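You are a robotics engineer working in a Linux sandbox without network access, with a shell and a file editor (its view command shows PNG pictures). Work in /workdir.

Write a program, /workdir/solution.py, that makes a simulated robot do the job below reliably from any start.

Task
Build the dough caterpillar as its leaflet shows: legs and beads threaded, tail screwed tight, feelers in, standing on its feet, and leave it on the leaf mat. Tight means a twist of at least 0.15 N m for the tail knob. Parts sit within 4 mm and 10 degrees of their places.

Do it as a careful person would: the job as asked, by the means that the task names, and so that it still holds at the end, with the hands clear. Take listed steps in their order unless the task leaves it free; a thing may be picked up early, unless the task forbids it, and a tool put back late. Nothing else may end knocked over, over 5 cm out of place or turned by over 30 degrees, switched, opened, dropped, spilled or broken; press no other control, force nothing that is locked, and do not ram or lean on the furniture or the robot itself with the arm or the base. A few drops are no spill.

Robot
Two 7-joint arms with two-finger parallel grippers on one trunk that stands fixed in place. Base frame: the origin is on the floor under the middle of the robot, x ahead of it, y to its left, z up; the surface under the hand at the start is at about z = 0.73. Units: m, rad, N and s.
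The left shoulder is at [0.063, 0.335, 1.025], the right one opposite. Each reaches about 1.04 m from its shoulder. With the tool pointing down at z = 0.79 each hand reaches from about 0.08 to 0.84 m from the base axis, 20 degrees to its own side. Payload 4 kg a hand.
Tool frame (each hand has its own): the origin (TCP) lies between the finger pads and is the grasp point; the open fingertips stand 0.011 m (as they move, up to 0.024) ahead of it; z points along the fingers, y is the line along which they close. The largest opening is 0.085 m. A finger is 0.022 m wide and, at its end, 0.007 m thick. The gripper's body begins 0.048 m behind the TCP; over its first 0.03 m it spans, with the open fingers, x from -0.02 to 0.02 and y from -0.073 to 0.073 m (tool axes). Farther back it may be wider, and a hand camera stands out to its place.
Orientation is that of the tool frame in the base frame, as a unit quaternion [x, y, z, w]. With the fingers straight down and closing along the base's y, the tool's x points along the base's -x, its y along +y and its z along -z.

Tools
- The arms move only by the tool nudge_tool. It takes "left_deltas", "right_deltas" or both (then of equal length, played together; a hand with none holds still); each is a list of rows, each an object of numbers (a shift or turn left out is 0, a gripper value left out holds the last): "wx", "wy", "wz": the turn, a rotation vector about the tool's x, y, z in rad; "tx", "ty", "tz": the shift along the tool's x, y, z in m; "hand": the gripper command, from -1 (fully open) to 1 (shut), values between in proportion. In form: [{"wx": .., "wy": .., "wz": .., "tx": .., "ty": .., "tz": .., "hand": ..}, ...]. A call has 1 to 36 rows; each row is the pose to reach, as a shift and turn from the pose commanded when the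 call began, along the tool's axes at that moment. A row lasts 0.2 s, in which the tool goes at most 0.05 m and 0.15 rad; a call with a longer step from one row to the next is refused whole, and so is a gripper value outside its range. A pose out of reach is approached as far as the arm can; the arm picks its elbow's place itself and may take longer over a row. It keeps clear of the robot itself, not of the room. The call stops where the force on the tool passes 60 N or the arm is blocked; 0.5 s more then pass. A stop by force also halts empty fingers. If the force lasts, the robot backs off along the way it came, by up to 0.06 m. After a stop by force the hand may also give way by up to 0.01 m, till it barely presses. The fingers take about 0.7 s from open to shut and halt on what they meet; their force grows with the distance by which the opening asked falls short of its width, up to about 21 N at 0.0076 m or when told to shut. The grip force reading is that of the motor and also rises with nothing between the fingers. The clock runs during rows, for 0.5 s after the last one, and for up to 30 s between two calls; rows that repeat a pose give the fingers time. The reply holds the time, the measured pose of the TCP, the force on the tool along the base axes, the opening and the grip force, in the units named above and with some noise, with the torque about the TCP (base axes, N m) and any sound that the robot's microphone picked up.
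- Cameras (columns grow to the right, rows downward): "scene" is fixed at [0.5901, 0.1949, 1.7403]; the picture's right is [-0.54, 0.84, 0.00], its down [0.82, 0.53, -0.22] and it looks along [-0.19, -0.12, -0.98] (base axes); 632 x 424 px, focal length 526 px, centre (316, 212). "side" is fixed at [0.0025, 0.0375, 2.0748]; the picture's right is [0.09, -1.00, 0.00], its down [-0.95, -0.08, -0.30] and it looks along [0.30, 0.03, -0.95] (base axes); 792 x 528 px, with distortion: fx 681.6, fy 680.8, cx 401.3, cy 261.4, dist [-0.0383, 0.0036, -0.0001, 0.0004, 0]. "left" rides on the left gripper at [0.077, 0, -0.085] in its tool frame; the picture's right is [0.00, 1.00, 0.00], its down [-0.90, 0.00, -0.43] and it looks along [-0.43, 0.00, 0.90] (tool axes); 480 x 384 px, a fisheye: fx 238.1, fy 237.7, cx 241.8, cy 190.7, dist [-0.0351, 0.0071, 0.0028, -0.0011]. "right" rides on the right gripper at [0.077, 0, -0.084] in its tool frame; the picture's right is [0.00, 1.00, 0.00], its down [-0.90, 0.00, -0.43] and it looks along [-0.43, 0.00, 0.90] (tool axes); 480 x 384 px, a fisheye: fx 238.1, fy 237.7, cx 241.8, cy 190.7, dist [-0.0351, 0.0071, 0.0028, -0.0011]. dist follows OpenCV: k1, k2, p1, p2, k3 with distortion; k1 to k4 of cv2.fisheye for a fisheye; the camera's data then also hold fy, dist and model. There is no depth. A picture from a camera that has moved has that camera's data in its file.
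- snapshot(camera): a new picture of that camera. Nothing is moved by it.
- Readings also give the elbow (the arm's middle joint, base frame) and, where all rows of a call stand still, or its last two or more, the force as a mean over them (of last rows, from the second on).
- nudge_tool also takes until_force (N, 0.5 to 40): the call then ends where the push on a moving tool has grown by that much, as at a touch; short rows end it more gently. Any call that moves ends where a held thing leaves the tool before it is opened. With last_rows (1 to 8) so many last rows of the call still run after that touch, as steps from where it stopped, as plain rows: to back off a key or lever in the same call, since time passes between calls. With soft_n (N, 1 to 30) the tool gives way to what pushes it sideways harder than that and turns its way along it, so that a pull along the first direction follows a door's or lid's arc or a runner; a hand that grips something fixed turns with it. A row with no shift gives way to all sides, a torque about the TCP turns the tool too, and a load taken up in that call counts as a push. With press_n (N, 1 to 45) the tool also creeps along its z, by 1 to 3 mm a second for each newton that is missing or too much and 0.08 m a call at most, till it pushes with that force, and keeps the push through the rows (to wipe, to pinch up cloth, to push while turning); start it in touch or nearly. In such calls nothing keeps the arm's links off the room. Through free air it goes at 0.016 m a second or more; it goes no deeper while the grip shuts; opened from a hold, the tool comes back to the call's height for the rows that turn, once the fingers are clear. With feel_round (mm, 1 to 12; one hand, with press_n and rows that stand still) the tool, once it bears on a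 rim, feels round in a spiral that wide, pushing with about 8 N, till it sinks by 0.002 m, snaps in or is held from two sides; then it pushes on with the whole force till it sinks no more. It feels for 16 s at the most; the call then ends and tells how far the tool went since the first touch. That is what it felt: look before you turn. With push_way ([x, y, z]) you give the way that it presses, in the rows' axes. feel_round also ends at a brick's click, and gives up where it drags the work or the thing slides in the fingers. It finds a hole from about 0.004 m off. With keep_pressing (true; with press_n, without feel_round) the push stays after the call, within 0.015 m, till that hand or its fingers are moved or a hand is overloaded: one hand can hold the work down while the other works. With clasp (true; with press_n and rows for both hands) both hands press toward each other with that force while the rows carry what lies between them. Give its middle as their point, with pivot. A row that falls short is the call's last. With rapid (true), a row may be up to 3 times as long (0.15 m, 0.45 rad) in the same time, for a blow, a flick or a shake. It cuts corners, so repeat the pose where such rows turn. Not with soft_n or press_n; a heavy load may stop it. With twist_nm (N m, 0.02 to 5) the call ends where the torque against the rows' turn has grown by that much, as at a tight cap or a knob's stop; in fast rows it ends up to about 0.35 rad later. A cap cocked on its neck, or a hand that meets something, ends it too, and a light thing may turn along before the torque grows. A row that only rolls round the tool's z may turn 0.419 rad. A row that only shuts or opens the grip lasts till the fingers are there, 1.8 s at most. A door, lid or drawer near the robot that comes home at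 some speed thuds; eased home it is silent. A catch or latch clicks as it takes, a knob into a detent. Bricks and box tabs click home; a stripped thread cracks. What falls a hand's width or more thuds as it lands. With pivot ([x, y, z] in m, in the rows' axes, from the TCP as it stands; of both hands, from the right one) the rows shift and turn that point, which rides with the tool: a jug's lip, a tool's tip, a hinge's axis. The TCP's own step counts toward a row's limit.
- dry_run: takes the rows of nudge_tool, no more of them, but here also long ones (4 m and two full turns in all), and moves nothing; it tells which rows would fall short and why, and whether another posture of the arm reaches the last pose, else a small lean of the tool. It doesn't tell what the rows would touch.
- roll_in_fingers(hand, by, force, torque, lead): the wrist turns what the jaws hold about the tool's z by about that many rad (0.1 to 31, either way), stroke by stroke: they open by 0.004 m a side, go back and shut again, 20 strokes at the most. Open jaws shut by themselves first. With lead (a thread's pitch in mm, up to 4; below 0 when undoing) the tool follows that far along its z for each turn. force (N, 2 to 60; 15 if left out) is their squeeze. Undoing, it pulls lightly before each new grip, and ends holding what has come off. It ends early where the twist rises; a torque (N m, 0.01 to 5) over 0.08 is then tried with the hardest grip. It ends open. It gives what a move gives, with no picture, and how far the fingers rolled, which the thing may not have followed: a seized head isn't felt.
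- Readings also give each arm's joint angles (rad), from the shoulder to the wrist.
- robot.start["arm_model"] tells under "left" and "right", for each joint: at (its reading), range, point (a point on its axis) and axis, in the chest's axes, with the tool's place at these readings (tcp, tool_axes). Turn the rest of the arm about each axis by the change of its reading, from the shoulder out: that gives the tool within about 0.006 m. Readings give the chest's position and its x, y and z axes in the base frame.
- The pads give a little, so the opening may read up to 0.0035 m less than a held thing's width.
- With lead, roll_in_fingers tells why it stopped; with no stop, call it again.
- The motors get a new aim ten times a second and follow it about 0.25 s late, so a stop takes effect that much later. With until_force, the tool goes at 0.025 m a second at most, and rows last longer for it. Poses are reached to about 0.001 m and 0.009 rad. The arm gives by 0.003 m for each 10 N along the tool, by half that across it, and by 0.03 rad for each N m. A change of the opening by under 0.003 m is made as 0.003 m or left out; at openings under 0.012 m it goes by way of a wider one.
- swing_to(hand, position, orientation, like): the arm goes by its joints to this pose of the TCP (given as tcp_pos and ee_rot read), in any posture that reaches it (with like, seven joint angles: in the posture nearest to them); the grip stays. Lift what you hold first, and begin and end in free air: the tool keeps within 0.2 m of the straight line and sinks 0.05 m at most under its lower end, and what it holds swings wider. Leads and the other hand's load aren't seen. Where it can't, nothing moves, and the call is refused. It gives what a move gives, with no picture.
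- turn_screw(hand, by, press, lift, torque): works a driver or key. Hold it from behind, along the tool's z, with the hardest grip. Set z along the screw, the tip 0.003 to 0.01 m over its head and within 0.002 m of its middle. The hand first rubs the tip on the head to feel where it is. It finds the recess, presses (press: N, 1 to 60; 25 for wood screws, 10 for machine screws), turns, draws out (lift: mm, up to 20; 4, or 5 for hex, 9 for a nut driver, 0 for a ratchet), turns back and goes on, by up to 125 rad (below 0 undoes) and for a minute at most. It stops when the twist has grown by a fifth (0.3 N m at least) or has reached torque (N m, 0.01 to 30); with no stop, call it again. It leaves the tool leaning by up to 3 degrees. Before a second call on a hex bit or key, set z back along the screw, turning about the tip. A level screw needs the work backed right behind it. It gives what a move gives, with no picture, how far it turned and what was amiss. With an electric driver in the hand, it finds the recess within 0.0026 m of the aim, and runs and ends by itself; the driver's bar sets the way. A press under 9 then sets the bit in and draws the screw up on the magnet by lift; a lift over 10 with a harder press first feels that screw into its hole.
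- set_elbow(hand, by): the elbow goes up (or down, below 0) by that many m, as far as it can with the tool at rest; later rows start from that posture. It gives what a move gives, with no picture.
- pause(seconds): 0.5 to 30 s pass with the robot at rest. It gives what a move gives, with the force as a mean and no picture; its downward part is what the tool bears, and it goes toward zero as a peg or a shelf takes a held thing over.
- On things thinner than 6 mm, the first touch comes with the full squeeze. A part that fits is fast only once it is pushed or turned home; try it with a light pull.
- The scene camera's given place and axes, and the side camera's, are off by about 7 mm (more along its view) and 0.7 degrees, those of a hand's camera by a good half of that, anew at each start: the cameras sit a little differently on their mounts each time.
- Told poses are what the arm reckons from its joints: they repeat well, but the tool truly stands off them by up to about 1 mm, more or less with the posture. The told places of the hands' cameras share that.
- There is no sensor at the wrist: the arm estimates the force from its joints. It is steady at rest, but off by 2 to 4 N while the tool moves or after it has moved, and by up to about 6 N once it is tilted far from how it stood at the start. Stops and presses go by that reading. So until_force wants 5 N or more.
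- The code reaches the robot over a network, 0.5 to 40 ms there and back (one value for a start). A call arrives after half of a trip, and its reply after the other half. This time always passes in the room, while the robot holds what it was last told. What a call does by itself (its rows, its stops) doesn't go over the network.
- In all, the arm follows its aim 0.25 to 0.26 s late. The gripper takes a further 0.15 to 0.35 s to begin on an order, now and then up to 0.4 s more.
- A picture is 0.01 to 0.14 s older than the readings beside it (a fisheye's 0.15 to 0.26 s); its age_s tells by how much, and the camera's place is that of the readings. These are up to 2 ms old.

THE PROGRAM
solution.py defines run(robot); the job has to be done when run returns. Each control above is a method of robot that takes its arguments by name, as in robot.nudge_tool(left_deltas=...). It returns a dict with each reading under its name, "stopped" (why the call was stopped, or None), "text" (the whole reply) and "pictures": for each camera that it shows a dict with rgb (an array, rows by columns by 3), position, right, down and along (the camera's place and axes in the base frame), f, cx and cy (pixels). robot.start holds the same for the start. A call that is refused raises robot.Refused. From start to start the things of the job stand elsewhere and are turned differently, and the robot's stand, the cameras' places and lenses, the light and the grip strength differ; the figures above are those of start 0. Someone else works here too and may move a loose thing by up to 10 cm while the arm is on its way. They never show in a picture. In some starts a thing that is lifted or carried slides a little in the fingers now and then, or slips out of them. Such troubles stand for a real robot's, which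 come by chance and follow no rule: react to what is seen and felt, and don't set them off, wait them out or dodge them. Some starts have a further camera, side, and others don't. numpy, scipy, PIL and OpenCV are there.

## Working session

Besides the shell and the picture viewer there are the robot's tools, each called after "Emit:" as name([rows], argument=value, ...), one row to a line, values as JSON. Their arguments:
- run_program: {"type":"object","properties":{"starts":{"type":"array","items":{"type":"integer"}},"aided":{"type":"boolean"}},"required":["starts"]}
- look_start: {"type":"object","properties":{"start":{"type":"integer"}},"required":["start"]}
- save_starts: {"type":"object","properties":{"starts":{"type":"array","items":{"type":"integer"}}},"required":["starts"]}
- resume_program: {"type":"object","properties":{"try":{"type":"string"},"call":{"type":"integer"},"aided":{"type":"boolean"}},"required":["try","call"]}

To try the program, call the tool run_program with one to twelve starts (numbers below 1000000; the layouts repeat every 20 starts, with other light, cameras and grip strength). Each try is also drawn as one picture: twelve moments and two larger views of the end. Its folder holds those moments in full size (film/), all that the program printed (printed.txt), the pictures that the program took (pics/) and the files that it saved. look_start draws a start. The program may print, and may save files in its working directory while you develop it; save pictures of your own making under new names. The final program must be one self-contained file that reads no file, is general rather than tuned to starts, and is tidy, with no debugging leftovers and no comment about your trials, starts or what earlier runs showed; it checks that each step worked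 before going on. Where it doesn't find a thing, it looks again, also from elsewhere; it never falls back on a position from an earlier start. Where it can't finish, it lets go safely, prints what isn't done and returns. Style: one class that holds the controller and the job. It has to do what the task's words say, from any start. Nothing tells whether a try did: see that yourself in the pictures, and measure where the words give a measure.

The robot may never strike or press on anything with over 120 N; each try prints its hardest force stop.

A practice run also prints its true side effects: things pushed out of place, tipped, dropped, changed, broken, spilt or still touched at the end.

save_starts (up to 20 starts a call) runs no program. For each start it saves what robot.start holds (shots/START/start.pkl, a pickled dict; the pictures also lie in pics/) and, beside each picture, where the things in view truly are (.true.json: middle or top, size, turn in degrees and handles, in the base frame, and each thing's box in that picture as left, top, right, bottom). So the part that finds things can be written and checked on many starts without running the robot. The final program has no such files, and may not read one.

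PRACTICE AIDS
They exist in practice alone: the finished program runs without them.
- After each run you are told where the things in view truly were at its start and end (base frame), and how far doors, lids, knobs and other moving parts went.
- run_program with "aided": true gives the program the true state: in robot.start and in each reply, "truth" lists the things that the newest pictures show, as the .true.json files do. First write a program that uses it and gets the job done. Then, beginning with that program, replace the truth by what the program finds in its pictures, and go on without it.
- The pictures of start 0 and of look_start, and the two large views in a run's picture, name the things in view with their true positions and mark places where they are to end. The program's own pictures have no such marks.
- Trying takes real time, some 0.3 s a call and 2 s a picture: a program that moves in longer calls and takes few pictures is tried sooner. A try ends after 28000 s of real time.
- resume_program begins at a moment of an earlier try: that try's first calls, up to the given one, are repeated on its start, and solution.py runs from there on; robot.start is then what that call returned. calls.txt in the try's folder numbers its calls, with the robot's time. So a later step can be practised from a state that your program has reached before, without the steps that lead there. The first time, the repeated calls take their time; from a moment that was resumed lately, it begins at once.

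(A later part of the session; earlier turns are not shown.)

```bash
cd /workdir; wc -l src/*; cat src/f_control.py
```

```text
  118 src/a_geometry.py
  135 src/b_shapes.py
  216 src/c_seeing.py
  182 src/d_finding.py
   93 src/e_arms.py
  496 src/f_control.py
  321 src/g_job.py
    4 src/z_run.py
 1565 total


# ------------------------------------------------------------------ the controller and the job

WIDE = 0.085                           # the fingers' greatest opening
CLEAR = 1.06                           # a height of the tool at which it passes over the rod
FAR = 0.6                              # how far ahead the arms reach at that height
SIDE = 0.49                            # how far to the side the arms may reach
HOVER, LIFT = 0.12, 0.075              # over a grasp: for a look, and for carrying
LEAN = 40 * DEG                        # at this lean the rod passes between the hand's parts
ROD_ROOM = 45 * MM                     # how much of the rod fits under the palm of an upright hand
EASY, AWKWARD, RECKLESS = 3, 7, 15     # costs of a plan
# Where each hand rests and watches the table, and from where else it may look: x, y, heading.
LOOKOUTS = {"left": [(0.47, 0.32, -90), (0.55, 0.25, -180), (0.42, 0.22, 0)],
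            "right": [(0.47, -0.17, 90), (0.55, -0.25, 180), (0.42, -0.10, 0)]}
REST_POSTURE = (0.4, 0.25, 0.5, 1.4, -0.1, 1.5, -1.5)
# Shifts in mm and turns in degrees with which a hole is felt for.
PROBES = [(0, 0, 0), (0, 0, 0), (1.5, 0, 0), (-1.5, 0, 0), (0, 1.5, 3), (0, -1.5, -3),
          (3, 0, -3), (-3, 0, 3)]
# From the middle of the mat: where the head stands, and where a part may be put in between.
WORK_SPOT = (-0.045, 0.06)
SPARE_SPOTS = [(0.055, -0.14), (-0.05, -0.14), (-0.18, 0.04), (-0.16, -0.16)]
PITCH = 1.25 * MM                      # of the tail's thread
THREAD, FREE_RUN = 41.0, 34.0          # how far the knob turns in all, and surely freely
STROKE = 3.3                           # how far the wrist turns it at one go
TWIST = 0.21                           # N m, to which it is tightened
ATTEMPTS = 70                          # steps and setbacks after which the job is given up


def other(hand):
    return HANDS[1 - HANDS.index(hand)]


def overhead(pose):
    """The tool with its fingers down, high over a pose or as near to that as it reaches."""
    return aim(np.minimum(origin(at_height(pose, CLEAR)), (FAR, SIDE, CLEAR)), heading_of(pose))


def grip_on(point, reach, lean=0.0):
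    """A tool pose that has the point so many mm ahead of the TCP."""
    return aim(point, 0, lean) @ frame((0, 0, -reach * MM))


def workable(tool):
    """Whether the tool comes from above and closes level."""
    return tool[2, 2] < -0.55 and abs(tool[2, 1]) < 0.25


def errand_to(ends, depth, kind, grips, tolls=(0,)):
    """To take a kind of part by one of the grips, bring it to one of the ends and lower it so far.

    Each end has a toll: the cost of what remains to be done from there.
    """
    ways = PARTS[kind].ways
    return Record(kind=kind, grips=grips, depth=depth, tolls=np.repeat(tolls, len(ways)),
                  ends=np.concatenate([end @ ways for end in ends]))


def errand_aside(places, kind, grips, tolls):
    """To put a part by in one of the places; one that lies may also be taken straight from above."""
    reach = max(12, 25 - PARTS[kind].lying / MM)
    across = [grip_on((0, 0, 0), reach, lean * DEG) for lean in (90, -90)]
    return errand_to([moved(place, LIFT * UP) for place in places], LIFT, kind, grips + across, tolls)


# Tool poses in a part's frame. Legs and beads have leaning grips and straight ones.
LEG_GRIPS = ([aim((-12 * MM, 0, 20.3 * MM), 0, LEAN)],
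             [aim((-7.5 * MM, 0, 19.5 * MM), heading) for heading in (0, np.pi)])
BEAD_GRIPS = [grip_on((0, 0, 0), 12, LEAN)], [grip_on((0, 0, 0), 9)]
KNOB_GRIP = grip_on((0, 0, 0), 13)
RIGHTING_GRIPS = [grip_on((0, 0, -4 * MM), 17.5, lean * DEG) for lean in (45, -45)]
FEELER_GRIPS = [grip_on((0, 0, 0), 13.5), aim((0, 0, 0), 0, 45 * DEG) @ frame((0.0064, 0, -0.0193))]
# The same in the head's frame, where the standing work is held from the side.
HEAD_GRIP = grip_on((0, 0, 2 * MM), 8, 50 * DEG)
TOE_GRIP = WAIST @ upright((0, 0, 0), np.pi) @ grip_on((-29.3 * MM, 0, 0), 6, 45 * DEG)
STAND_OFF = frame((0, 0, -0.11))               # from such a grip to a look at the work
FACING = {"left": 15 * DEG, "right": 0.0}      # the heading with which a hand faces the head

# Where the work is held: its width there and the openings to which the fingers shut in turn, in
# mm, and the force that is enough. The head and the beads don't bear a hard grip.
HOLDS = {"head": (51, (45, 41.5), 11), "knob": (32, (0,), 0), "leg": (28, (0,), 0),
         "toes": (56, (46,), 0), "waist": (33, (37.2, 34, 30.8, 27.6), 4)}


class Builder:
    """Controls both arms and builds the caterpillar."""

    def __init__(self, robot):
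        self.robot, self.readings = robot, robot.start
        self.arms = {hand: arm_model(robot.start, hand) for hand in HANDS}
        self.aims = {hand: self.tool(hand) for hand in HANDS}   # the poses last commanded
        self.resting = set()
        self.mounts = {}               # each hand's camera in the frame of its tool
        self.views = []                # of the last survey
        self.tried = []                # the grasps begun since a part was last delivered
        self.weak = 0                  # how many of them gave too light a hold
        self.mistaken = []             # where a close look has shown no part
        self.mat = self.leaflet = None
        self.body = None               # the head's pose
        self.squared = False           # whether the work has been seen to stand right
        self.count = 0                 # the parts on the rod
        self.turned = 0.0              # how far the knob is screwed on
        self.tight = False
        self.feelers = []              # the holes that have theirs

    # -------------------------------------------------------------- moving

    def tool(self, hand):
        turn = Rotation.from_quat(self.readings[f"{hand}_ee_rot"]).as_rotvec()
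        return frame(self.readings[f"{hand}_tcp_pos"], turn)

    def joints(self, hand):
        return np.array([self.readings[f"{hand}_joint angles"]])

    def opening(self, hand):
        return self.readings[f"{hand}_gripper_width"]

    def call(self, name, **arguments):
        try:
            self.readings = getattr(self.robot, name)(**arguments)
        except self.robot.Refused as refusal:
            raise RuntimeError(f"{name} was refused: {refusal}") from refusal

    def play(self, hand, steps, exact=True, **options):
        """Runs rows of shifts and turns; returns "done", "touch" if one was felt for, or "alarm".

        The robot at times takes a light hold for a lost one. That is only an alarm so long as the
        fingers stay apart; the next look at the load tells.
        """
        rows = [dict(zip(("tx", "ty", "tz", "wx", "wy", "wz"), map(float, step))) for step in steps]
        opening = self.opening(hand)
        self.resting.discard(hand)
        self.call("nudge_tool", **{f"{hand}_deltas": rows}, **options)
        wanted, tool = self.aims[hand] @ frame(steps[-1][:3], steps[-1][3:]), self.tool(hand)
        stopped = self.readings["stopped"]
        if not stopped and norm(origin(wanted) - origin(tool)) < 8 * MM:
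            self.aims[hand] = between(wanted, tool, 0, 0 if options else 0.3)
            return "done"
        self.aims[hand] = tool
        if stopped and "as much as was asked" in stopped:
            return "touch"
        if stopped and "left the tool" in stopped and self.opening(hand) > max(opening - 3 * MM, 0.035):
            return "alarm"
        if stopped or exact:
            raise RuntimeError(stopped or f"the {hand} hand fell short")
        return "done"

    def move(self, hand, *goals, speed=0.2, spin=0.7, **options):
        """Takes the tool through the goals in straight lines; tells whether it felt a touch."""
        pose, joints, path = self.aims[hand], self.joints(hand), []
        for goal in goals:
            foreseen = follow(self.arms[hand], joints, goal[None])
            swing = foreseen.swing[0]
            length, angle = difference(pose @ frame(turn=swing * pose[2, :3]), goal)
            rows = int(max(length / speed, (abs(swing) + angle) / spin) / 0.2) + 1
            path += [between(pose, goal, swing, (row + 1) / rows) for row in range(rows)]
            pose, joints = goal, foreseen.joints
        for _ in range(20):
            ahead = inv(self.aims[hand]) @ np.array(path[:36])
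            steps = np.c_[origin(ahead), turn_of(ahead)]
            count = np.argmax(np.r_[norm(steps[:, 3:], axis=1) > 2.8, True])
            outcome = self.play(hand, steps[:count], **options)
            if outcome == "alarm":
                count = np.argmin([np.dot(difference(self.aims[hand], pose), (1, 0.3))
                                   for pose in path[:count]])
            path = path[count:]
            if outcome == "touch" or not path:
                return outcome == "touch"
        raise RuntimeError(f"the {hand} hand keeps being stopped")

    def travel(self, hand, goal):
        self.move(hand, overhead(self.aims[hand]), overhead(goal), goal)

    def ease_in(self, hand, goal):
        """The last stretch to a grasp, on which nothing should be met."""
        if self.move(hand, goal, until_force=10):
            raise RuntimeError(f"the {hand} hand met something on its way to a grasp")

    def grip(self, hand, opening):
        self.call("nudge_tool", **{f"{hand}_deltas": [{"hand": 1 - 2 * opening / WIDE}]})

    def go_to_lookout(self, hand, number=0):
        x, y, heading = LOOKOUTS[hand][number]
        goal = aim((x, y, CLEAR + 0.05), heading * DEG)
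        self.move(hand, overhead(self.aims[hand]), goal, exact=False)
        self.grip(hand, WIDE)
        if number == 0:
            if (abs(self.joints(hand) - REST_POSTURE).max() > 0.7
                    or difference(self.aims[hand], goal)[0] > 0.01):
                quaternion = Rotation.from_matrix(goal[:3, :3]).as_quat()
                self.call("swing_to", hand=hand, position=origin(goal).tolist(),
                          orientation=quaternion.tolist(), like=list(REST_POSTURE))
                self.aims[hand] = goal
            self.resting.add(hand)

    def rest(self):
        """Lets go and takes the hands back, up and away, the higher one first."""
        for hand in sorted(set(HANDS) - self.resting, key=lambda hand: -self.tool(hand)[2, 3]):
            self.grip(hand, min(self.opening(hand) + 0.018, WIDE))
            pose = self.aims[hand]
            back = pose @ frame((0, 0, -np.clip(CLEAR - pose[2, 3], 0, 0.05)))
            self.move(hand, back, placed(back, origin(overhead(back))), speed=0.12, exact=False)
            self.go_to_lookout(hand)

    # -------------------------------------------------------------- looking

    def look(self, hand):
        self.call("pause", seconds=0.5)
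        picture = self.robot.snapshot(camera=hand)["pictures"][hand]
        return make_view(picture, self.tool(hand), self.opening(hand), self.mounts.get(hand))

    def calibrate(self, hand):
        """Finds how the hand's camera truly sits."""
        for number in range(len(LOOKOUTS[hand])):
            if number:
                self.go_to_lookout(hand, number)
            mount, score = find_mount(self.look(hand))
            if score > 0.35:
                self.mounts[hand] = mount
                return
        raise RuntimeError(f"the {hand} camera doesn't show its gripper clearly")

    def search(self, name, finder):
        """What a finder makes of the survey, with more views from elsewhere if need be."""
        found = finder(self.views)
        for number, hand in product((1, 2), HANDS):
            if not found:
                self.go_to_lookout(hand, number)
                self.views.append(self.look(hand))
                self.go_to_lookout(hand)
                found = finder(self.views)
        if not found:
            raise RuntimeError(f"no {name} is to be seen")
        return found

    def survey(self):
        """Looks the table over and notes how far the work has got."""
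        self.rest()
        for hand in HANDS:
            if hand not in self.mounts:
                self.calibrate(hand)
                self.rest()
        self.views = [self.look(hand) for hand in HANDS]
        if self.mat is None:
            self.mat = self.search("mat", find_mat)[0]
            self.leaflet = find_leaflet(self.views[:2], self.mat)
        body = self.search("head", lambda views: find_body(views, self.count, self.body))[0]
        distance, angle = (np.inf, np.inf) if self.body is None else difference(body, self.body)
        if distance > 10 * MM or angle > 10 * DEG:
            self.body, self.squared = body, False
        elif distance > 3 * MM:
            self.body = placed(self.body, origin(body))
        if self.tight:
            self.body = body
            self.feelers = [hole for hole in range(2) if not stands(body)
                            and has_feeler(self.views[:2], self.feeler_place(hole))]
        else:
            self.count = min(self.count, len(ORDER) - 1)   # a loose knob may have come off again
            part, place = PARTS[ORDER[self.count]], body @ PLACES[self.count]
            lifts = np.arange(0, ROD_TIP - TOPS[self.count], 6 * MM)
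            self.count += any(is_there(self.views[:2], part, moved(place, lift * UP))
                              for lift in lifts)

    def work_shape(self):
        """All that is put together so far, as it stands."""
        return posed(body_shape(self.count), self.body) + [
            each for hole in self.feelers for each in posed(FEELER, self.feeler_place(hole))]

    def loose(self, views):
        shape = self.work_shape()
        return [hiding(view, shape) for view in views]

    def feeler_place(self, hole):
        mouth = self.body @ frame(HOLES[hole], (0, -np.pi / 2, 0))
        return mouth @ upright((STICK - HOLE_DEPTH) * UP, np.pi / 2)

    # -------------------------------------------------------------- taking and carrying

    def surroundings(self, hand):
        """What a hand has to keep clear of, but for the work itself."""
        x, y, _ = LOOKOUTS[other(hand)][0]
        other_arm = [obstacle(x, y, (CLEAR + 0.04, 2), 0.1), obstacle((0.1, x), y, (1.36, 2), 0.06)]
        return (find_obstacles(self.loose(self.views)) + other_arm
                + [self.leaflet, obstacle((0, 1), (SIDE, 2), (0, 2))]
                + [obstacle(*origin(self.feeler_place(hole))[:2], (0, LYING + 0.066), 7.5 * MM)
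                   for hole in self.feelers])

    def work_obstacles(self):
        (x, y, z), tail = apply(self.body, np.outer((0, TOPS[-1]), UP))
        if not stands(self.body):
            return [obstacle((x, tail[0]), (y, tail[1]), (0, z + 0.027), 0.03)]
        return [obstacle(x, y, (0, z + TOPS[self.count]), 0.04),
                obstacle(x, y, (0, z + ROD_TIP), 0.015)]

    def plan(self, errand, poses):
        """The easiest way to run an errand with one of the loose parts at those poses.

        A straight grip is liked better than a leaning one, and a new grasp better than one that
        closes along the same line as one that has failed.
        """
        part, ends = PARTS[errand.kind], errand.ends
        takes = [(pose @ same, grip)
                 for pose, same, grip in product(poses, part.symmetries, errand.grips)
                 if workable(pose @ same @ grip) and any(map(workable, ends @ grip))]
        if not takes:
            return Record(cost=np.inf, toll=0, pose=poses[0])
        parts, grips = (np.array(column) for column in zip(*takes))
        grasps, plans = parts @ grips, []
        costs = 2 * (1 + grips[:, 2, 2]) + sum(
            3 * (apart(grasps, failed) < 0.03) * (grasps[:, :3, 1] @ failed[:3, 1]) ** 2
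            for failed in self.tried[-3:])
        for hand in HANDS:
            arm, around = self.arms[hand], self.surroundings(hand)
            everything = around + self.work_obstacles()
            joints, reach = foresee(arm, self.joints(hand).repeat(len(parts), axis=0),
                                    [overhead(grasps), moved(grasps, HOVER * UP), grasps],
                                    part.opening, everything, parts)
            choices = product(np.argsort(costs + reach)[:12], range(len(ends)), (0, 1))
            take, end, high = np.transpose([(take, end, high) for take, end, high in choices
                                            if workable(ends[end] @ grips[take])])
            over = ends[end] @ grips[take]
            lifted = at_height(grasps[take], np.where(high, CLEAR, grasps[take, 2, 3] + LIFT))
            away = (origin(lifted) - origin(over)) * (1, 1, 0)
            beside = moved(over, unit(away) * np.minimum(norm(away, axis=1), 0.13)[:, None])
            route = [lifted, at_height(beside, lifted[:, 2, 3]), beside]
            joints, carry = foresee(arm, joints[take], route, part.gripped, everything, parts[take])
            joints, lower = foresee(arm, joints, [over, moved(over, -errand.depth * UP)],
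                                    part.gripped, around, parts[take])
            leave = 4 * follow(arm, joints, overhead(over)).strain ** 2
            total = ((costs + reach)[take] + carry + np.maximum(lower, leave) + 0.5 * high
                     + errand.tolls[end])
            best = np.argmin(total)
            plans.append(Record(cost=total[best], toll=errand.tolls[end[best]], hand=hand, part=part,
                                pose=parts[take[best]], grip=grips[take[best]], end=ends[end[best]],
                                route=[poses[best] for poses in route]))
        return min(plans, key=lambda plan: plan.cost)

    def fetch(self, errand, poses):
        """Picks up one of the loose parts, in a way that suits the errand. Returns the load."""
        kind, part = errand.kind, PARTS[errand.kind]
        for _ in range(3):
            load = self.plan(errand, poses)
            if load.cost >= load.toll + RECKLESS:
                raise RuntimeError(f"there is no safe way to take the {kind}")
            hand = load.hand
            if other(hand) not in self.resting:
                self.go_to_lookout(other(hand))
            self.tried.append(load.pose @ load.grip)
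            self.travel(hand, moved(load.pose @ load.grip, HOVER * UP))
            self.grip(hand, part.opening)
            views = self.loose([self.look(hand)])
            poses = find_parts(views, kind, self.mat, self.leaflet)
            if not poses:
                self.mistaken.append(load.pose)
                raise RuntimeError(f"the {kind} is no longer where it was")
            for pose in poses:
                same = min(pose @ part.symmetries, key=lambda each: difference(each, load.pose)[1])
                if np.all(difference(same, load.pose) < np.array([15 * MM, 20 * DEG])):
                    load.pose = same
                    return self.pick_up(load, views)
        raise RuntimeError(f"the {kind} isn't found the same twice")

    def pick_up(self, load, views):
        hand, part = load.hand, load.part
        load.pose, _ = fit_loose(views, part, part.shape, load.pose, 2, 8, (8, 5, 3, 2, 2))
        self.move(hand, moved(load.pose @ load.grip, 0.04 * UP))
        self.ease_in(hand, load.pose @ load.grip)
        near = self.loose([self.look(hand)])   # from here a neighbour may hide the part
        pose, _ = fit_loose(views + near, part, part.shape, load.pose, 1, 4, (4, 3, 2, 2))
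        if fit(near, part.shape, pose, (1, 1, 0.5, 0.1, 0.1, 1), (3, 2))[1] > 0.35:
            load.pose = pose
            self.move(hand, pose @ load.grip, speed=0.02)
        self.grip(hand, part.squeeze - part.soft * 0.5 * MM * min(self.weak, 3))
        if self.grip_force(hand) < max(1.1 - 0.15 * self.weak, 0.5) or not self.spans(load):
            self.weak += 1
            raise RuntimeError(f"the {hand} hand doesn't get hold of its part")
        load.held = placed(inv(load.grip), origin(inv(self.tool(hand)) @ load.pose) * (1, 0, 1))
        return load

    def grip_force(self, hand):
        """The mean force of the fingers, once they have come to rest."""
        forces = []
        for _ in range(4):
            self.call("pause", seconds=0.5)
            forces.append(self.readings[f"{hand}_finger_force"])
        return np.mean(forces[1:])

    def spans(self, load):
        return 0 < self.opening(load.hand) - load.part.gripped < 8 * MM

    def holds(self, load, view):
        """Whether the part is in the fingers; a soft one doesn't halt them, and has to be seen."""
        part = load.part
        shape = posed(part.shape, view.tool @ load.held)
        return self.spans(load) and (not part.soft or cover(view, shape, part.colour, 20) > 0.4)

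    def look_at_load(self, load, shape=None):
        """Notes how the part sits in the fingers; returns the view of all else."""
        view = self.look(load.hand)
        if not self.holds(load, view):
            raise RuntimeError(f"the {load.hand} hand has lost its part")
        shape, near, held = shape or load.part.shape, from_tool(view), load.held
        roll, tilt = load.part.sway
        steady, score = fit([near], shape, held, (0.2, 0.2, 0.2, roll, 0.5, 0.3), (3 * roll, 3, 2, 2),
                            held[:3, :3])
        fits = [fit([near], shape, held @ frame(turn=pitch * held[1, :3]), (1, 0.5, 3, roll, tilt, 1),
                    (14, 8, 5, 3, 2, 2), held[:3, :3])
                for pitch in np.array([0, -4, 4, -8, 8]) / 3 * tilt * DEG]
        load.held, _ = max(fits + [(steady, score + 0.08)],
                           key=lambda found: evidence(near, shape, *found))
        return hiding(view, posed(shape, view.tool @ load.held))

    def look_from_both_sides(self, load):
        """Two views from beside the load's end, the first from the side that the hand is on."""
        over = load.end @ inv(load.held)
        side = np.copysign(0.05, (inv(over) @ self.aims[load.hand])[1, 3])
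        views = []
        for shift in (side, -side):
            self.move(load.hand, load.end @ inv(load.held) @ frame((0, shift, 0)), speed=0.1)
            views.append(self.look_at_load(load))
        return views

    def deliver(self, load, placing):
        """Carries the load to its end and places it; where that fails, it is put back."""
        try:
            self.move(load.hand, *load.route, speed=0.15)
            placing(load)
            self.tried, self.weak = [], 0
        except RuntimeError:
            if self.holds(load, self.look(load.hand)):
                tool = self.aims[load.hand]
                end = load.end @ load.grip
                if apart(tool, end) < 0.08:
                    self.move(load.hand, at_height(tool, end[2, 3]), *load.route[:0:-1], speed=0.1)
                self.move(load.hand, load.route[0], speed=0.1)
                self.set_down(load, load.pose)
            raise

    def set_down(self, load, pose):
        end = pose @ inv(load.held)
        self.move(load.hand, at_height(end, self.aims[load.hand][2, 3]), moved(end, 0.012 * UP),
                  speed=0.1)
        self.move(load.hand, moved(end, 0.5 * MM * UP), until_force=6)

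    def find_loose(self, kind):
        """The loose parts of a kind. Mistaken places are passed over until nothing else is found."""
        mistaken, self.mistaken = self.mistaken, []
        poses = self.search(f"loose {kind}", lambda views: [
            pose for pose in find_parts(self.loose(views), kind, self.mat, self.leaflet)
            if all(apart(pose, place) > 15 * MM for place in mistaken)])
        self.mistaken = mistaken
        return poses

    def spare_places(self, kind, poses):
        """The poses in which a part can be put by; one that lies may also be laid another way."""
        part = PARTS[kind]
        ways = [] if kind == "feeler" else [frame(part.standing * UP)]
        if not all(map(stands, poses)):
            ways += [tipped(part.lying * UP, heading * DEG) for heading in (-90, -135, 180)]
        things = find_obstacles(self.loose(self.views)) + self.work_obstacles()
        places = []
        for x, y in SPARE_SPOTS:
            spot = self.mat @ frame((x, y, 0))
            point = origin(spot)
            if all(norm((np.clip(point, each.low, each.high) - point)[:2]) > each.radius + 0.04
                   for each in things):
                spot = at_height(spot, MAT_TOP if on_mat(self.mat, point[None]) else TABLE)
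                places += [spot @ way for way in ways]
        return places

    def hemmed_in(self, load):
        return (load.cost > load.toll + AWKWARD and stands(self.body)
                and apart(load.pose, self.body) < 0.16)

    def put_by(self, errand, poses):
        """Takes a part to a spare place; where the work is in the way, that is moved first."""
        def stand(load):
            self.look_at_load(load)
            self.set_down(load, moved(load.end, -errand.depth * UP))

        load = self.plan(errand, poses)
        away = np.copysign(0.09, self.body[1, 3] - load.pose[1, 3])
        if self.hemmed_in(load) and self.move_work(moved(self.body, (0, away, 0))):
            self.survey()
        self.deliver(self.fetch(errand, poses), stand)

    def bring(self, errand, grips, placing):
        """Runs an errand, unless the part had better be put by first, with one of those grips."""
        kind, poses = errand.kind, self.find_loose(errand.kind)
        load, places = self.plan(errand, poses), self.spare_places(kind, poses)
        if load.cost > EASY and places:
            tolls = [self.plan(errand, [place]).cost for place in places]
            aside = errand_aside(places, kind, grips, tolls)
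            if self.hemmed_in(load) or self.plan(aside, poses).cost < load.cost:
                return self.put_by(aside, poses)
        self.deliver(self.fetch(errand, poses), placing)
```

```bash
cd /workdir; cat src/g_job.py src/z_run.py; cat dev/mk.py dev/ed.py
```

```text
    # -------------------------------------------------------------- the standing rod

    def work_spot(self):
        """Where the work stands: feet away from the robot till the legs are on, then to the right."""
        return self.mat @ upright((*WORK_SPOT, HEAD_BACK), -np.pi / 2 * (self.count >= LEGS_ON))

    def tail_place(self):
        """The knob's pose on the rod, as far as it is screwed on."""
        return moved(PLACES[-1], (THREAD - self.turned) * PITCH / (2 * np.pi) * UP)

    def find_top(self, views):
        """Corrects the head's place by the tip of its rod, or by the knob on it."""
        if self.count == len(ORDER):
            top, shape = self.tail_place(), KNOB
        else:
            colour = "pale" if ORDER[self.count] == "knob" else "wood"
            top = frame((0, 0, ROD_TIP))
            shape = posed(rod(TOPS[self.count] / MM + 2, colour), inv(top))
        seen, score = fit(views, shape, self.body @ top, (3, 3, 1, 0.3, 0.3, 0.3))
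        if score < 0.35:
            raise RuntimeError("the rod isn't where it was")
        self.body = moved(self.body, (origin(seen) - origin(self.body @ top)) * (1, 1, 0))

    def on_head(self, heading):
        """The tool's pose when it grips the standing head with that heading."""
        return upright(origin(self.body), heading) @ HEAD_GRIP

    def face_work(self, hand, grasp):
        """Brings a hand near a grasp from the side and corrects the work's place. Returns the view."""
        self.travel(hand, grasp @ STAND_OFF)
        view = self.look(hand)
        slack = (1, 3, 0.5, 0.1, 0.1, 3 if self.count else 0.1)
        self.body, score = fit([view], body_shape(self.count), self.body, slack,
                               axes=level_axes(grasp))
        if score < 0.45:
            raise RuntimeError("the head isn't where it was")
        return view

    def find_turn(self, hand):
        """Finds how the head is turned about its rod; holes that don't show face elsewhere."""
        view = self.face_work(hand, self.on_head(FACING[hand]))
        fits = [fit([view], MOUTHS, guess, (0.1, 0.1, 0.7, 0.1, 0.1, 4), (4, 2, 2))
                for guess in upright(origin(self.body), np.arange(-40, 41, 5) * DEG)]
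        body, score = max(fits, key=lambda found: evidence(view, MOUTHS, *found))
        self.body = upright(origin(self.body), heading_of(body) if score > 0.65 else 65 * DEG)

    def take_from_side(self, hand, grip, name):
        """Grips the standing work by its head or its toes."""
        self.face_work(hand, self.body @ grip)
        self.move(hand, self.body @ grip @ frame((0, 0, -0.04)), speed=0.1)
        self.ease_in(hand, self.body @ grip)
        self.close_on(hand, name)

    def take_top(self, hand):
        """Grips the leg or the knob that is uppermost on the standing rod. Returns the grip."""
        kind = ORDER[self.count - 1]
        grip = (self.tail_place() @ KNOB_GRIP if kind == "knob"
                else PLACES[self.count - 1] @ LEG_GRIPS[1][1])
        over = moved(grip, 0.06 * UP)
        self.travel(hand, self.body @ over)
        self.grip(hand, PARTS[kind].opening + 7 * MM)
        self.find_top([self.look(hand)])
        self.move(hand, self.body @ over)
        self.ease_in(hand, self.body @ grip)
        self.close_on(hand, kind)
        return grip

    def close_on(self, hand, name):
        width, openings, enough = HOLDS[name]
        for opening in openings:
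            self.grip(hand, opening * MM)
            if self.readings[f"{hand}_finger_force"] > enough:
                break
        if not -3.5 < self.opening(hand) / MM - width < 5:
            raise RuntimeError(f"the fingers missed the {name}")

    def shift_work(self, hand, grip, goal, lift=4 * MM):
        """Brings the gripped work to another place on the mat, just clear of it."""
        start, end = self.aims[hand], at_height(goal @ grip, self.aims[hand][2, 3])
        self.move(hand, moved(start, lift * UP), speed=0.02)
        self.move(hand, moved(end, lift * UP), speed=0.04, spin=0.4)
        self.move(hand, end, speed=0.01)
        self.body = goal

    def move_work(self, goal):
        """Takes the standing work by its head to another place, if there is room for a hand."""
        self.rest()
        most = 45 if self.count else 165    # farther round, the feet are in the fingers' way
        headings = heading_of(self.body) + np.arange(-most, most + 1, 15) * DEG
        grasps = self.on_head(headings)
        ends = goal @ inv(self.body) @ grasps
        route = [overhead(grasps @ STAND_OFF), grasps @ STAND_OFF, grasps,
                 ends, ends @ STAND_OFF, overhead(ends @ STAND_OFF)]
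        cost, hand, heading = min(
            (cost, hand, heading) for hand in HANDS for cost, heading in zip(
                foresee(self.arms[hand], self.joints(hand).repeat(len(grasps), axis=0), route,
                        WIDE, self.surroundings(hand))[1], headings))
        if cost < AWKWARD:
            self.squared, grip = False, inv(self.body) @ self.on_head(heading)
            self.take_from_side(hand, grip, "head")
            self.shift_work(hand, grip, goal)
        return cost < AWKWARD

    def set_head(self):
        """Brings the work to its spot, or turns it there, until it is seen to stand right."""
        spot = self.work_spot()
        if not self.count:
            self.find_turn("left" if self.body[1, 3] > 0 else "right")
        distance, angle = difference(self.body, spot)
        if distance < 0.02 and angle < 12 * DEG:
            self.squared = True
        elif distance < 0.02 and self.count == LEGS_ON:
            self.shift_work("left", self.take_top("left"), placed(spot, origin(self.body)), 0)
        elif not self.move_work(spot):
            self.squared = angle < 45 * DEG

    # -------------------------------------------------------------- legs and beads

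    def to_rod(self, grips):
        """The errand that brings the next part onto the rod."""
        kind = ORDER[self.count]
        height = ROD_TIP + PARTS[kind].standing + 10 * MM
        depth = height - PLACES[self.count, 2, 3]
        return errand_to([self.body @ frame(height * UP)], depth, kind, grips)

    def sinks(self, load, level):
        """Lowers the part; tells whether it got to that level, or was halted or slid instead."""
        rest = (self.aims[load.hand] @ load.held)[2, 3] - level
        self.move(load.hand, moved(self.aims[load.hand], -rest * UP), speed=0.012, until_force=6)
        self.look_at_load(load)
        return (self.tool(load.hand) @ load.held)[2, 3] < level + 3 * MM

    def feel_onto_rod(self, load, depths):
        """Finds the rod's tip and lowers the part, by stages, so many mm past it."""
        hand = load.hand
        self.find_top(self.look_from_both_sides(load))
        tip = origin(self.body) + (ROD_TIP + load.part.standing) * UP
        for x, y, turn in PROBES:
            spot = upright(tip + np.array([x, y, 0]) * MM, heading_of(load.end) + turn * DEG)
            self.move(hand, moved(spot @ inv(load.held), 8 * MM * UP), speed=0.05)
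            self.look_at_load(load)
            start = spot @ inv(load.held)
            self.move(hand, moved(start, 4 * MM * UP), speed=0.02)
            if all(self.sinks(load, tip[2] - depth * MM) for depth in depths):
                return
            self.move(hand, at_height(self.aims[hand], start[2, 3] + 8 * MM), speed=0.03)
        raise RuntimeError("the part doesn't go onto the rod")

    def thread(self):
        """Threads the next leg or bead and takes it down to the one before."""
        kind, place = ORDER[self.count], (self.body @ PLACES[self.count])[2, 3]
        leaning, straight = LEG_GRIPS if kind == "leg" else BEAD_GRIPS
        high_up = (PLACES[self.count] @ straight[0])[2, 3] > ROD_TIP - ROD_ROOM

        def lower(load):
            hand = load.hand
            self.feel_onto_rod(load, (6, 27))
            for _ in range(3):
                rest = (self.aims[hand] @ load.held)[2, 3] - place - 1.5 * MM
                if rest > 3 * MM:
                    self.move(hand, moved(self.aims[hand], -rest * UP), until_force=8)

        self.bring(self.to_rod(leaning + straight if high_up else leaning), leaning + straight, lower)

    # -------------------------------------------------------------- the tail

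    def put_on_knob(self):
        """Sets the knob on the rod's tip, at the start of the thread."""
        self.turned = 0.0
        self.bring(self.to_rod([KNOB_GRIP]), [KNOB_GRIP] + RIGHTING_GRIPS,
                   lambda load: self.feel_onto_rod(load, (7,)))

    def roll(self, hand, angle, sink=0.0):
        """Turns the tool about its own axis."""
        shares = np.linspace(0, 1, int(abs(angle) / 0.4) + 2)[1:]
        self.play(hand, np.outer(shares, (0, 0, sink, 0, 0, angle)))

    def run_knob_down(self, hand):
        """Screws the gripped knob on in long strokes, for as far as it surely runs freely."""
        while self.turned + STROKE < FREE_RUN:
            self.turned += STROKE
            self.roll(hand, STROKE, STROKE * PITCH / (2 * np.pi))
            self.grip(hand, 0.042)
            self.roll(hand, -STROKE)
            self.close_on(hand, "knob")

    def tighten_knob(self, hand):
        """Rolls the knob on until it has twice in a row held against the twist."""
        centred, held = self.aims[hand], 0
        for _ in range(8):
            self.call("roll_in_fingers", hand=hand, by=10, force=15, torque=TWIST, lead=PITCH / MM)
            text, tool = self.readings["text"], self.tool(hand)
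            if "hold nothing" in text:
                raise RuntimeError("the fingers lost the knob")
            held = held + 1 if "rose to the torque" in text else 0
            self.aims[hand] = tool
            height = max(tool[2, 3], (self.body @ PLACES[-1] @ KNOB_GRIP)[2, 3])
            self.move(hand, aim(origin(at_height(centred, height)), heading_of(tool)), speed=0.02)
            if held == 2:
                self.turned, self.tight = THREAD, True
                return
        raise RuntimeError("the knob doesn't get tight")

    def screw_tail(self):
        """The right hand holds the middle pair of legs while the left one screws the knob on."""
        self.take_from_side("right", TOE_GRIP, "toes")
        self.take_top("left")
        self.run_knob_down("left")
        self.tighten_knob("left")

    def lay_down(self):
        """Tips the caterpillar onto its feet by the knob, and slides it to the middle of the mat."""
        hand = "right"
        self.shift_work(hand, self.take_top(hand),
                        self.mat @ upright((0, WORK_SPOT[1], HEAD_BACK), -np.pi / 2))
        pinch, path = PLACES[-1, 2, 3] - 4.5 * MM, []
        for tilt in np.linspace(0, np.pi / 2, 31):
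            # It rolls over the rim of the head, then on the head itself, then on the first feet.
            cos, sin = np.cos(tilt), np.sin(tilt)
            height = 21 * cos + 17 * sin if tilt < 39 * DEG else max(27, 34 * sin - 21 * cos)
            head = np.array([22 * tilt, 0, height - 21]) * MM
            path.append(self.body @ grip_on(head + (pinch * sin, 0, pinch * cos), 17,
                                            -min(tilt, np.pi / 4)))
        self.move(hand, *path, speed=0.08, spin=0.3)
        slide = origin(self.final_place()) - origin(self.body @ frame(head))
        self.move(hand, moved(self.aims[hand], slide), speed=0.04)
        self.body = self.final_place()

    def final_place(self, heading=-np.pi / 2):
        """The head's pose when the caterpillar stands on the middle of the mat."""
        middle = tipped((LYING - MAT_TOP) * UP, heading)
        return self.mat @ middle @ frame((HEAD_BACK - TOPS[-1]) / 2 * UP)

    def carry_onto_mat(self):
        """Takes the caterpillar by its middle pair of legs and stands it on the mat again."""
        hand = "left" if (self.body @ WAIST)[1, 3] > 0 else "right"
        grips = WAIST @ frame(turn=(0, -np.pi / 2, 0)) @ aim(14 * MM * UP, np.array([0, np.pi]))
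        grip = min(grips, key=lambda grip: difference(self.body @ grip, self.aims[hand])[1])
        goal = min(map(self.final_place, (-np.pi / 2, np.pi / 2)),
                   key=lambda goal: difference(goal, self.body)[1])
        self.travel(hand, moved(self.body @ grip, 0.08 * UP))
        self.grip(hand, 0.065)
        self.find_holes([self.look(hand)])
        self.move(hand, moved(self.body @ grip, 0.04 * UP))
        self.ease_in(hand, self.body @ grip)
        self.close_on(hand, "waist")
        self.shift_work(hand, grip, goal, 15 * MM)

    # -------------------------------------------------------------- the feelers

    def find_holes(self, views):
        """Corrects the lying head's place by close views, and its roll by the holes that show."""
        body, score = fit(views, body_shape(self.count), self.body, (3, 3, 0.7, 0.1, 0.1, 1))
        if score < 0.35:
            raise RuntimeError("the caterpillar isn't where it was")
        axes = body[:3, :3]
        body, _ = fit(views, HEAD, body, (0.5, 0.5, 0.5, 0.1, 0.1, 6), axes=axes)
        self.body, _ = fit(views, MOUTHS, body, (0.3, 0.3, 1, 0.1, 0.1, 3), (4, 3, 2, 2), axes)

    def add_feeler(self):
        """Puts a feeler into a free hole, the nearer one first."""
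        hole = min({0, 1} - set(self.feelers), key=lambda hole: self.feeler_place(hole)[0, 3])

        def insert(load):
            hand = load.hand
            spin = frame(turn=turn_of(inv(self.feeler_place(hole)) @ load.end))
            self.find_holes(self.look_from_both_sides(load))
            place, foot = self.feeler_place(hole) @ spin, frame(-STICK * UP)
            down = -place[:3, 2]
            for x, y, _ in PROBES:
                ready = place @ frame((x * MM, y * MM, HOLE_DEPTH + 5 * MM))
                self.move(hand, ready @ inv(load.held), speed=0.05)
                self.look_at_load(load)
                self.move(hand, ready @ inv(load.held), speed=0.02)
                self.move(hand, moved(self.aims[hand], 12 * MM * down), speed=0.01, until_force=5)
                self.look_at_load(load, feeler(45))   # the rest of the stick should be in the hole
                *aside, rest = origin(inv(place @ foot) @ self.tool(hand) @ load.held @ foot)
                if norm(aside) < 6 * MM and rest < HOLE_DEPTH - 4 * MM:
                    self.move(hand, moved(self.aims[hand], rest * down), speed=0.01, until_force=5)
                    return
                self.move(hand, moved(self.aims[hand], -0.014 * down), speed=0.03)
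            raise RuntimeError("the feeler doesn't go into its hole")

        errand = errand_to([self.feeler_place(hole) @ frame(2 * HOLE_DEPTH * UP)], 2 * HOLE_DEPTH,
                           "feeler", FEELER_GRIPS)
        self.bring(errand, FEELER_GRIPS, insert)

    # -------------------------------------------------------------- the job

    def steps_left(self):
        """What is still to be done, in order, each with the method that does it."""
        upright_yet = self.body is None or stands(self.body)
        astray = not upright_yet and not on_mat(
            self.mat, apply(self.body, np.outer((0, TOPS[-1] - 0.01), UP)), 0.035)
        askew = not self.squared or difference(self.body, self.work_spot())[1] > 45 * DEG
        steps = [(askew and not self.tight, "setting up the head", self.set_head),
                 (self.count < len(ORDER) - 1, "threading the legs and beads", self.thread),
                 (self.count < len(ORDER), "putting on the tail knob", self.put_on_knob),
                 (not self.tight, "screwing the tail tight", self.screw_tail),
                 (upright_yet, "standing it on its feet", self.lay_down),
                 (astray, "bringing it onto the mat", self.carry_onto_mat),
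                 (len(self.feelers) < 2, "putting in the feelers", self.add_feeler)]
        return [(name, step) for due, name, step in steps if due]

    def build(self):
        for _ in range(ATTEMPTS):
            try:
                self.survey()
                if not self.steps_left():
                    print("The caterpillar is built and stands on the mat.")
                    return
                self.steps_left()[0][1]()
            except RuntimeError as setback:
                print(f"Setback: {setback}.")
                self.squared = False
        try:
            self.rest()
        except RuntimeError as setback:
            print(f"Setback: {setback}.")
        print("Not done:", ", ".join(name for name, _ in self.steps_left()))


def run(robot):
    Builder(robot).build()
import sys,glob
src=''.join(open(f).read() for f in sorted(glob.glob('/workdir/src/[a-y]_*.py')))
args=sys.argv[1:]
if not args: src+=open('/workdir/src/z_run.py').read()
for f in args:
    if f.endswith('.pkl'): src+='\nRESUME='+repr(open(f,'rb').read())+'\n'
    elif f.endswith('.py'): src+='\n\n'+open(f).read()
    else: src+='\n'+f+'\n'
open('/workdir/solution.py','w').write(src)
compile(src,'solution.py','exec')
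def edit(p,*pairs):
    p='/workdir/src/'+p if '/' not in p else p
    s=open(p).read()
    for a,b in pairs:
        assert s.count(a)==1,(s.count(a),a)
        s=s.replace(a,b)
    open(p,'w').write(s)
```

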